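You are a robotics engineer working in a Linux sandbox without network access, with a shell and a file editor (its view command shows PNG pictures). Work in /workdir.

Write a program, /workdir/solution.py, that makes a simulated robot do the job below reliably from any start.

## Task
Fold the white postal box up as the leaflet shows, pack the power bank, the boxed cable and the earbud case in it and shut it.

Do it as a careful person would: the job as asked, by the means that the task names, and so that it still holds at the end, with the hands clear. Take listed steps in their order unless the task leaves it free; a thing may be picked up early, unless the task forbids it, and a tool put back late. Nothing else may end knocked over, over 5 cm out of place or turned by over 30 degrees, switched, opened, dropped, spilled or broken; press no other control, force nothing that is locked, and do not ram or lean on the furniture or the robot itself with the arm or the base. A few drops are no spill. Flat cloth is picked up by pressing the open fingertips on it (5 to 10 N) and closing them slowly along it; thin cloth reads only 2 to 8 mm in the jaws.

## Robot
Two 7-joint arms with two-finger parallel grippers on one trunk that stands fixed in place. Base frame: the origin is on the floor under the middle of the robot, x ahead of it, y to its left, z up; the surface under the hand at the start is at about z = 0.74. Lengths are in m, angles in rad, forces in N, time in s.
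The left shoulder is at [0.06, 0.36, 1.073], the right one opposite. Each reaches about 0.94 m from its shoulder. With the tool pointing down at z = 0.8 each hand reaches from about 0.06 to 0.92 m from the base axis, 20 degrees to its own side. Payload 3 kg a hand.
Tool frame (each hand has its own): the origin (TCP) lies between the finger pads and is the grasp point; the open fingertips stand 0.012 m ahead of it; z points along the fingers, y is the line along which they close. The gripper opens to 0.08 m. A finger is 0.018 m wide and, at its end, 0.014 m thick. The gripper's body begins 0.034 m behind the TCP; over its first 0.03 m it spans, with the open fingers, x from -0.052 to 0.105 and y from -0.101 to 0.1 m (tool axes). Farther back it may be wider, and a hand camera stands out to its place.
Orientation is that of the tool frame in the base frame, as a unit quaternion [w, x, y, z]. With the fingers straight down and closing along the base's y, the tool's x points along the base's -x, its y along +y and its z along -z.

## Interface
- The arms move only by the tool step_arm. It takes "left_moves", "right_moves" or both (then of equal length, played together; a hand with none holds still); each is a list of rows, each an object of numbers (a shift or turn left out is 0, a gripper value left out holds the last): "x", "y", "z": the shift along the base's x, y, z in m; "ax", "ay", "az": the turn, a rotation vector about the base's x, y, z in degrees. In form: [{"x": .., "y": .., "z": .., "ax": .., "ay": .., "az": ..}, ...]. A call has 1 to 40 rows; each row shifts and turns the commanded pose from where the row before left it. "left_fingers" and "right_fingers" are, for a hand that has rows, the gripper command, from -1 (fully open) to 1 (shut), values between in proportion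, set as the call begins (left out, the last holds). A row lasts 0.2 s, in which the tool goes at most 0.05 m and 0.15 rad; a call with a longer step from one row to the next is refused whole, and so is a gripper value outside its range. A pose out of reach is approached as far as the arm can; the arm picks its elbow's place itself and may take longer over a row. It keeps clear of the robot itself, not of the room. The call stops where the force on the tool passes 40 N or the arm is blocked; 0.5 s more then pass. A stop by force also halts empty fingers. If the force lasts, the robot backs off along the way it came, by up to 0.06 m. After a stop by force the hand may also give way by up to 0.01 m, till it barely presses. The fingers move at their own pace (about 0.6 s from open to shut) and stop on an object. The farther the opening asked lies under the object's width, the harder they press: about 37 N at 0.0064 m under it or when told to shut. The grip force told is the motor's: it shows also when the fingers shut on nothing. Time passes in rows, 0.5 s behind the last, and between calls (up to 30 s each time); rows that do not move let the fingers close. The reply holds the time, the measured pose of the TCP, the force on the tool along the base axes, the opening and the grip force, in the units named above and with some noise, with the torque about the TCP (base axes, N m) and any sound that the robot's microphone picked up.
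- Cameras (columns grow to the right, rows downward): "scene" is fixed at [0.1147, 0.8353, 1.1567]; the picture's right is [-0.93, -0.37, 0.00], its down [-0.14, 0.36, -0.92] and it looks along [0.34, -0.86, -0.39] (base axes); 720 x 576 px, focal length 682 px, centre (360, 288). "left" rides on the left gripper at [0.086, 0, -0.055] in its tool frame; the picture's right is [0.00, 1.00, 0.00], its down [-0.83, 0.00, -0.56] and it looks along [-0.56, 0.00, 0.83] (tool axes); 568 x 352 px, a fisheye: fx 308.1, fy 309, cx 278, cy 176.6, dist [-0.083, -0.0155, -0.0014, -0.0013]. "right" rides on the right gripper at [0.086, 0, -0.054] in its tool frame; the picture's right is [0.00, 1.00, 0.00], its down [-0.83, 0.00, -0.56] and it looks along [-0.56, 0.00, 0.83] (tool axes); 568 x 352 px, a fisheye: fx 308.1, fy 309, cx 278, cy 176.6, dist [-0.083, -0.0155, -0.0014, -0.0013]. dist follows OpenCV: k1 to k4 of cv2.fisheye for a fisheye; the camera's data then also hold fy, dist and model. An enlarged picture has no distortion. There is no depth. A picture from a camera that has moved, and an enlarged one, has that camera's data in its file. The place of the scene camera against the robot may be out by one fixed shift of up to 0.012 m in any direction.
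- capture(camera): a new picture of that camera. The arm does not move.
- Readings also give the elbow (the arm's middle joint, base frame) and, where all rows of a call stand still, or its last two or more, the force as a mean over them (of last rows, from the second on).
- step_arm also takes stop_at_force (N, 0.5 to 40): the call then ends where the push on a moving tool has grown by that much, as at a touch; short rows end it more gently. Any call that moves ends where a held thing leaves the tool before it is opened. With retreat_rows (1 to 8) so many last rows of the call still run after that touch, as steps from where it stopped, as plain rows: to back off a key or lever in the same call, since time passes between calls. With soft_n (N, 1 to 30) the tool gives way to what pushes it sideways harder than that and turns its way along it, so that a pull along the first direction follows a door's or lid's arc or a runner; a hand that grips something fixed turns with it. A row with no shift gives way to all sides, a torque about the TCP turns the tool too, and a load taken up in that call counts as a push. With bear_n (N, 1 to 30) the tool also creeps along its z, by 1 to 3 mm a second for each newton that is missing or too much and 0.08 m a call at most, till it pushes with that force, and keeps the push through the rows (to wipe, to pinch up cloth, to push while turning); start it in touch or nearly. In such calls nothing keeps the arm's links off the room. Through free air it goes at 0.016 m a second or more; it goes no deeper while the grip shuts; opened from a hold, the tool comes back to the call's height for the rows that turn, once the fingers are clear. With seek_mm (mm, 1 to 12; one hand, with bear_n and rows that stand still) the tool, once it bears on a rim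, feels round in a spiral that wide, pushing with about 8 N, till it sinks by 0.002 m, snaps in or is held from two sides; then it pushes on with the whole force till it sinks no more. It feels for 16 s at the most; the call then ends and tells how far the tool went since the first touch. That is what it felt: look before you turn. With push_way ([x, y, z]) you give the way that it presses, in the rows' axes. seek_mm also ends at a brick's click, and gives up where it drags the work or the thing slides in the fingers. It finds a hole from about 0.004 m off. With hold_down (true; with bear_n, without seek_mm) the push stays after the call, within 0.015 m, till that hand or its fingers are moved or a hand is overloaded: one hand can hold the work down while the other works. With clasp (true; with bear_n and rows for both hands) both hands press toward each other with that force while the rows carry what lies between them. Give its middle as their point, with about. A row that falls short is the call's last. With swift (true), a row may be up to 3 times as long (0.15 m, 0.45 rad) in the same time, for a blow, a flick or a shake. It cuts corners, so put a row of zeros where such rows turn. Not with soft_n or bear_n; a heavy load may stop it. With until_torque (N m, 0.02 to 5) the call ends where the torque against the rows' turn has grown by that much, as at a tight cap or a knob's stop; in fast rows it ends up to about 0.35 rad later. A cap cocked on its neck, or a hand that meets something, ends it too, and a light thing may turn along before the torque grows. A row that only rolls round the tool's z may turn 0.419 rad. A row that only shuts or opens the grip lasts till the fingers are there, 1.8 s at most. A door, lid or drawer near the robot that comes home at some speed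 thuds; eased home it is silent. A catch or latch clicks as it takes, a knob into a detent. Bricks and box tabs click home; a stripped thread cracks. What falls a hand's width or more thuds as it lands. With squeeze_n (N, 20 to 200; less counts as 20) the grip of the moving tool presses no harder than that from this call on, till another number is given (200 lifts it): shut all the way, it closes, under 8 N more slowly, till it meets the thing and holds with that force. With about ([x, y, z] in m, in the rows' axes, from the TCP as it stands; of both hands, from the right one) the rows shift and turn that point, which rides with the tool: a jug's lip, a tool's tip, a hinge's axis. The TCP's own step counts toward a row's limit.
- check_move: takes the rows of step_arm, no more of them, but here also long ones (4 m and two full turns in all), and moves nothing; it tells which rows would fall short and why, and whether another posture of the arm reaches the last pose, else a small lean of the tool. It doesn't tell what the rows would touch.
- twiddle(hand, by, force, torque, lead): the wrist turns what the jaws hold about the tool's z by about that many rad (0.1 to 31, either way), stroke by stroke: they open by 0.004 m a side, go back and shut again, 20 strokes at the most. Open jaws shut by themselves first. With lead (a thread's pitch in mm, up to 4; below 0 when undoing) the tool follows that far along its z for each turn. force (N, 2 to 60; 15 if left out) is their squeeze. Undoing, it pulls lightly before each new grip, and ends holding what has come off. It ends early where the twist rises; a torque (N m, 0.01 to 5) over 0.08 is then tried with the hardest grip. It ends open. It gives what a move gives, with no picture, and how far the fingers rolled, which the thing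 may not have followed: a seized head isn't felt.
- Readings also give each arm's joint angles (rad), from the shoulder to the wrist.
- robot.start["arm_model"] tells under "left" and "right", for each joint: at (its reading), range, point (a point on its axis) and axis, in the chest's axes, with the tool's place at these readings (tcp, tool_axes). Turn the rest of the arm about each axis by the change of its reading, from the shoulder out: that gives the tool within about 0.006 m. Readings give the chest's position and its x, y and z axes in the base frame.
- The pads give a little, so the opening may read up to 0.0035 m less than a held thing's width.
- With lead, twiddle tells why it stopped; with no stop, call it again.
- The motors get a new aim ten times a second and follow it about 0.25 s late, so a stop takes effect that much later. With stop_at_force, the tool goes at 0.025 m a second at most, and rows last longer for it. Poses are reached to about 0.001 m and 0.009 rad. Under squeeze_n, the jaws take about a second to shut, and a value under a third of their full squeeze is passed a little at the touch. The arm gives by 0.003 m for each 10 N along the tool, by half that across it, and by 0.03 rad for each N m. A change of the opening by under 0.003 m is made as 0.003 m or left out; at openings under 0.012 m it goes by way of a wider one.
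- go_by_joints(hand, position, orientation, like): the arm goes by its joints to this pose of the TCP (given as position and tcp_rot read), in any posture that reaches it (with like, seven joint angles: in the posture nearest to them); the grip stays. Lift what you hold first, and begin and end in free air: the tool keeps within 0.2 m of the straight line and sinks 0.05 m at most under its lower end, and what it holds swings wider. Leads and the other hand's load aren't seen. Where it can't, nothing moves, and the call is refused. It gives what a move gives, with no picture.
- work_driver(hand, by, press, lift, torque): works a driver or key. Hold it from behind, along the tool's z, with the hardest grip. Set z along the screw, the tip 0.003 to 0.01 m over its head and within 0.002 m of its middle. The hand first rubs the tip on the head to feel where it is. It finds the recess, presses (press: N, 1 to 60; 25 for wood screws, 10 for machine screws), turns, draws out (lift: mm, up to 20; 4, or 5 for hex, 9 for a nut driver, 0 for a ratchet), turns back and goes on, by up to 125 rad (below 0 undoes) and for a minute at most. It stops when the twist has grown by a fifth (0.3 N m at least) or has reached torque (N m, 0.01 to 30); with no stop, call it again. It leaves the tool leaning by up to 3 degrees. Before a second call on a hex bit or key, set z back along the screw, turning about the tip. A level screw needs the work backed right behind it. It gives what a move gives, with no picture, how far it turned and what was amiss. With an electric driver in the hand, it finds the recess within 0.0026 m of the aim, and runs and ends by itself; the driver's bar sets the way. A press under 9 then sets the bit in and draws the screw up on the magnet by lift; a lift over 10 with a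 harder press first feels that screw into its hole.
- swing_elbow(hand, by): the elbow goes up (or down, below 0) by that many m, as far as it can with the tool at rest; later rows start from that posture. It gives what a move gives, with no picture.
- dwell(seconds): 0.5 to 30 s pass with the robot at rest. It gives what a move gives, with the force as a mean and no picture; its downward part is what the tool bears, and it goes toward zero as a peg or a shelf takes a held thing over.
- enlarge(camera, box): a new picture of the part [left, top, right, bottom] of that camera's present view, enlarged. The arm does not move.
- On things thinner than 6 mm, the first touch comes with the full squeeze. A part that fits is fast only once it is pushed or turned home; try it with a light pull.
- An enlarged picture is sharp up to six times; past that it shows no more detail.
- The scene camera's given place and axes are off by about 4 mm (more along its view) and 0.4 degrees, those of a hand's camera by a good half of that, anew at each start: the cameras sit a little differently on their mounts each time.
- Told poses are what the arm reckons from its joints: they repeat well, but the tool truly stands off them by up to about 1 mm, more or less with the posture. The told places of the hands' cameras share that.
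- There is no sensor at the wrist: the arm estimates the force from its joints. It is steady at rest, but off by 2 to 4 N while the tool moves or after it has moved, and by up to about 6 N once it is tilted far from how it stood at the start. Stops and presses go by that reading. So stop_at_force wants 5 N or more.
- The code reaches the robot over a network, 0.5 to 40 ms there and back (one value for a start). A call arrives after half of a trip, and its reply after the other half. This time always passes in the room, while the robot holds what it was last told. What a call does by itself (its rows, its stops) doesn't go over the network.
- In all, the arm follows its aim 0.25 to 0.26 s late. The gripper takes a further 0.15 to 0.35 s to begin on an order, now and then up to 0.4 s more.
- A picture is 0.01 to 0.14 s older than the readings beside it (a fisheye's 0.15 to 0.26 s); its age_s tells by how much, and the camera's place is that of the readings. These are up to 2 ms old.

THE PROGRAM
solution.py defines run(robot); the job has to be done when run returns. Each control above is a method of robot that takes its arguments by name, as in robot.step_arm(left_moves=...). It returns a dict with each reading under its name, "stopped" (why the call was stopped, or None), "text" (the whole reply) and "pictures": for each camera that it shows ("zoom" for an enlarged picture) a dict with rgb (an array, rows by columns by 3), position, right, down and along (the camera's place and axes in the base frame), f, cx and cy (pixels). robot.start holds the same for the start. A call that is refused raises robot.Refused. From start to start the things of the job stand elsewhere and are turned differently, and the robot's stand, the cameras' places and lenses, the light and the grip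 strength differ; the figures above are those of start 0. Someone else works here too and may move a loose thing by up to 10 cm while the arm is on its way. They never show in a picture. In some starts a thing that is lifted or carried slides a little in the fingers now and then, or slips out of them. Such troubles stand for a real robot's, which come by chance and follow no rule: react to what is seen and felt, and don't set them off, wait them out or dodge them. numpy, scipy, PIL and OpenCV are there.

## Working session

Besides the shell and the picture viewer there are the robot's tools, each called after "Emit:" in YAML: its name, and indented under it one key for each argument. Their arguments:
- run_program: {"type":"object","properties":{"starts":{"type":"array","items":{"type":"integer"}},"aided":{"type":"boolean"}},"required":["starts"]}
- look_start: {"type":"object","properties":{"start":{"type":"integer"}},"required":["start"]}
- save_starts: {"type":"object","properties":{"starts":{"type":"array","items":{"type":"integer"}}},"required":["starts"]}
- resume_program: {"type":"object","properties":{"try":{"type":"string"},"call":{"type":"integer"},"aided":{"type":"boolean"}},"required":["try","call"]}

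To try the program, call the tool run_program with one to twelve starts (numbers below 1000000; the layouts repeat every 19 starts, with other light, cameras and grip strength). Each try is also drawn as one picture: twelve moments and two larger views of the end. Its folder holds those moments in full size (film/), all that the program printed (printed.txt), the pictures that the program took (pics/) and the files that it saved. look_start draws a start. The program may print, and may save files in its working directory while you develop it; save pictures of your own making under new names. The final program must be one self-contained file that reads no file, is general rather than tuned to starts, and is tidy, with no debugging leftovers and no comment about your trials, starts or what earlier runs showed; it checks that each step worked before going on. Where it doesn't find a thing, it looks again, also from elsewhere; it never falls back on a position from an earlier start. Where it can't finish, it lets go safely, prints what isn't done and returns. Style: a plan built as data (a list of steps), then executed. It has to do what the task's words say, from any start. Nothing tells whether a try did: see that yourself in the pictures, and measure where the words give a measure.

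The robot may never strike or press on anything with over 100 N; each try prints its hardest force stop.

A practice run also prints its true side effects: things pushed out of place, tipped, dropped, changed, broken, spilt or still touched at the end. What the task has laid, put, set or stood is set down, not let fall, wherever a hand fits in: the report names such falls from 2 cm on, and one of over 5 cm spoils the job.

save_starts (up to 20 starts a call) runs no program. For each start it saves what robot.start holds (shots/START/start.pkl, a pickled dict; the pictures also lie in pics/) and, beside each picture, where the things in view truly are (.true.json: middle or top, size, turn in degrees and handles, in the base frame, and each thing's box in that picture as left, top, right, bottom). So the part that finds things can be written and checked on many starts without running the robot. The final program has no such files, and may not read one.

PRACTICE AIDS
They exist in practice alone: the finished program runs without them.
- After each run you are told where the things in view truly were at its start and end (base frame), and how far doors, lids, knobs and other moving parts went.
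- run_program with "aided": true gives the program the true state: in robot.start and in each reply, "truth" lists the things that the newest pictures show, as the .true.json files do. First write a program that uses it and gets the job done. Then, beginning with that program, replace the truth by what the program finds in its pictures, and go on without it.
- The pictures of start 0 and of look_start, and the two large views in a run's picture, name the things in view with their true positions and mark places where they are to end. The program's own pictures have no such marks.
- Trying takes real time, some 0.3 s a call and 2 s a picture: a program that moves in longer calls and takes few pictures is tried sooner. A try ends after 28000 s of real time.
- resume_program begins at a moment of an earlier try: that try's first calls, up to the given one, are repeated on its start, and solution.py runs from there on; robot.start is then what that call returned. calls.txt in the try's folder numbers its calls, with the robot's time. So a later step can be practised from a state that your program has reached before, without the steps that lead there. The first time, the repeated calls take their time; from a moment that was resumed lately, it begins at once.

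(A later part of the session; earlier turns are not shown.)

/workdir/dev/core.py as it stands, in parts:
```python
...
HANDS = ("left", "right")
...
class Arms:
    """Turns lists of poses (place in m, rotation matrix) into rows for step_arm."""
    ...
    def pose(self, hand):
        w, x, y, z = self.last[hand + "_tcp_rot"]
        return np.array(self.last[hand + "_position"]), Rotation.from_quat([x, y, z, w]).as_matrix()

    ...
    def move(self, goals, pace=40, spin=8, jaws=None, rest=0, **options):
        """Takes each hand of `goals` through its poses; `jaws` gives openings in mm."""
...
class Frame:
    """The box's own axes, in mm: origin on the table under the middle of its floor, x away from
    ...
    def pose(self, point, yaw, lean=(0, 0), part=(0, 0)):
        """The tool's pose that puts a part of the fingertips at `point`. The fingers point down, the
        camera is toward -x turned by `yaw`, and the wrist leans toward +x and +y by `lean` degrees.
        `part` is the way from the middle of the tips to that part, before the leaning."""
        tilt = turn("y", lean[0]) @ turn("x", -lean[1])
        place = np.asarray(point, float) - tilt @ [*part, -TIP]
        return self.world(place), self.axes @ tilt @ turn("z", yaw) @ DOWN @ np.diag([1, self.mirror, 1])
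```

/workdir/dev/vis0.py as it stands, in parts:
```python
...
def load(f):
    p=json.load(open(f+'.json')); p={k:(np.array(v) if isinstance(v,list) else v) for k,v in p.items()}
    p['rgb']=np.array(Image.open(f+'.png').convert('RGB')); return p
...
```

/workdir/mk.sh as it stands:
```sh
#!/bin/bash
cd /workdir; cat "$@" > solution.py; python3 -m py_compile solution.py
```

View /workdir/pics/m_left.png

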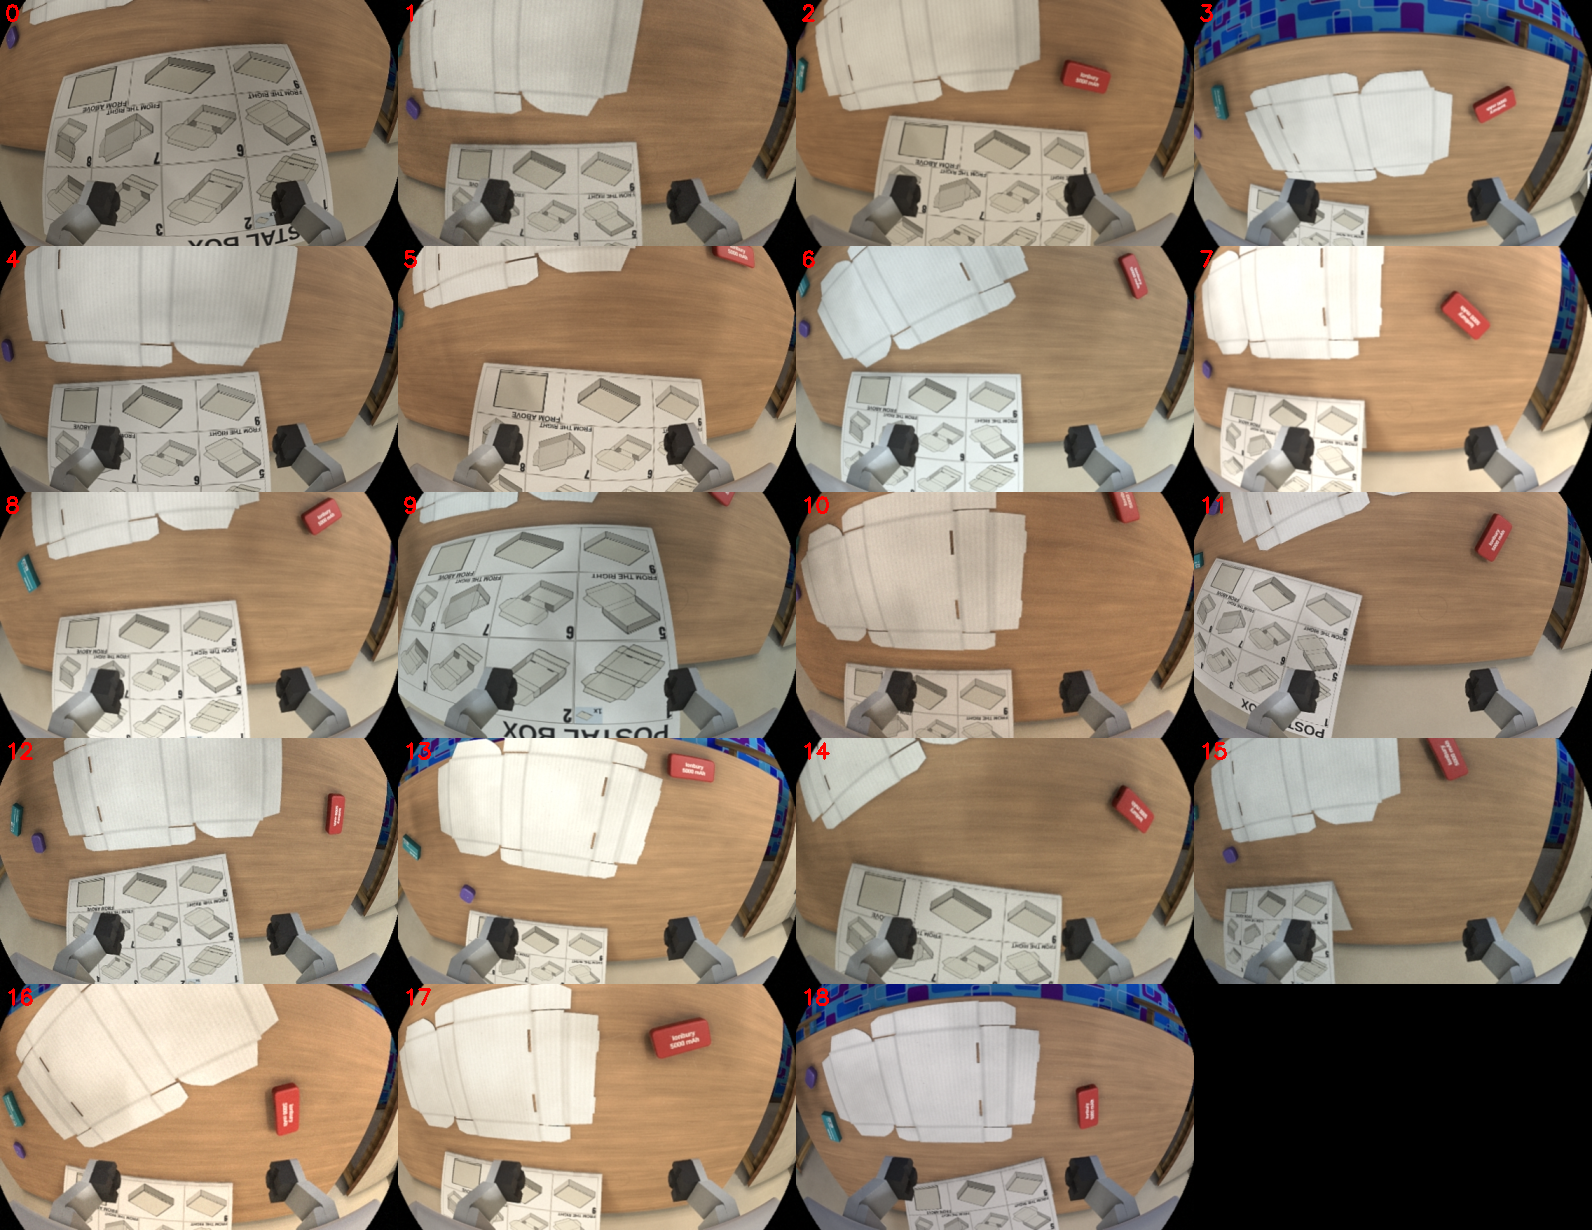

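View /workdir/pics/m_scene.png

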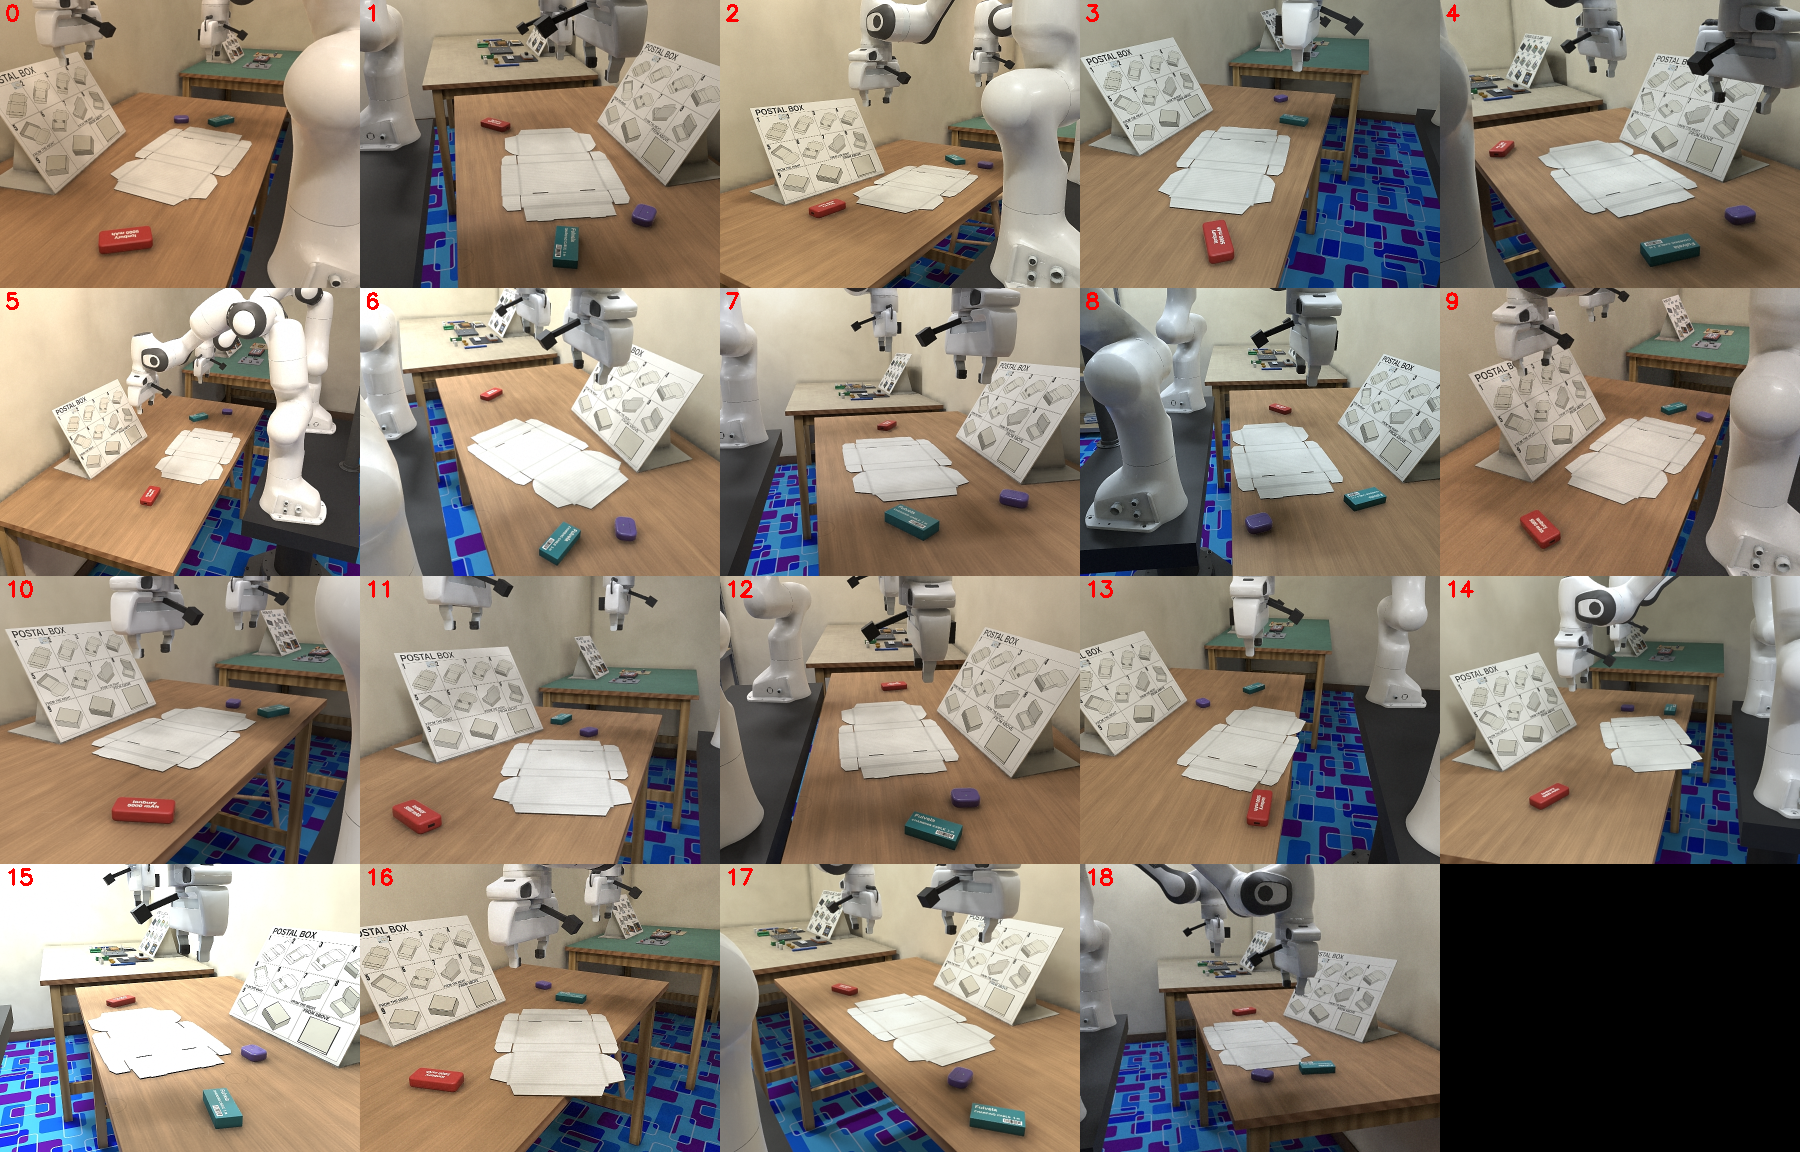

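```bash
cd /workdir && ls runs/070_start5 runs/070_start5/pics | head -40; du -sh runs; df -h /workdir | tail -1; python3 - <<'E'
import json
for t in json.load(open('/workdir/shots/0/pics/000_scene.true.json'))['things'][:30]:
    if 'postal box ' not in t['name'] or 'right side' in t['name']: print(t)
d=json.load(open('/workdir/shots/0/pics/000_scene.true.json')); print({k:v for k,v in d.items() if k!='things'})
E
```

```text
runs/070_start5:
calls.txt
film
film.png
pics
printed.txt
solution.py

runs/070_start5/pics:
351_scene.json
351_scene.png
352_scene.json
352_scene.png
355_scene.json
355_scene.png
357_scene.json
357_scene.png
359_scene.json
359_scene.png
361_scene.json
361_scene.png
363_scene.json
363_scene.png
365_scene.json
365_scene.png
367_scene.json
367_scene.png
369_scene.json
369_scene.png
371_scene.json
371_scene.png
373_scene.json
373_scene.png
374_zoom.json
374_zoom.png
376_scene.json
376_scene.png
377_zoom.json
377_zoom.png
379_scene.json
659M	runs
/dev/vda        252G  2.1G   80G   3% /
{'name': 'white postal box', 'centre': [0.406, -0.054, 0.741], 'size': [0.203, 0.153, 0.003], 'yaw': -5.0, 'tilt': 0, 'foot_top_z': [0.74, 0.743], 'box': [307, 271, 471, 333]}
{'name': 'power bank', 'centre': [0.386, 0.402, 0.75], 'size': [0.098, 0.046, 0.021], 'yaw': 32.0, 'tilt': 0, 'foot_top_z': [0.74, 0.761], 'box': [196, 452, 306, 509]}
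{'name': 'boxed cable', 'centre': [0.396, -0.313, 0.75], 'size': [0.092, 0.044, 0.02], 'yaw': -123.0, 'tilt': 0, 'foot_top_z': [0.74, 0.76], 'box': [415, 229, 469, 255]}
{'name': 'earbud case', 'centre': [0.538, -0.275, 0.75], 'size': [0.056, 0.044, 0.021], 'yaw': 25.0, 'tilt': 0, 'foot_top_z': [0.74, 0.761], 'box': [347, 230, 378, 247]}
{'name': 'box leaflet', 'centre': [0.745, 0.115, 0.873], 'size': [0.42, 0.193, 0.265], 'yaw': -83.0, 'tilt': 0, 'foot_top_z': [0.74, 1.005], 'box': [0, 103, 252, 391]}
{'name': 'white postal box right side', 'centre': [0.53, -0.064, 0.741], 'moves': 'turns', 'axis': [-0.08, -1.0, 0.0], 'pivot': [0.508, -0.062, 0.741], 'now': 0.0, 'shut_open': [90.0, 0.0], 'box': [282, 267, 352, 305]}
{'time_s': 0.0}
```

```bash
cd /workdir && cat > dev/s1.py <<'E'

import json
def run(robot):
    a=Arms(robot); w=Frame(0,0,0); T={}
    a.move({h:[(a.aim[h][0]*[1,1,0]+[0,0,1.1],a.aim[h][1]),w.pose((410,y,390),0,(22,0))] for h,y in zip(HANDS,(200,-200))},rest=2)
    for c in HANDS:
        r=robot.capture(camera=c)
        for t in r['truth']: T[t['name']]=t
    json.dump(T,open('truth.json','w'))
E
./mk.sh dev/core.py dev/s1.py
```

```text
(no output)
```

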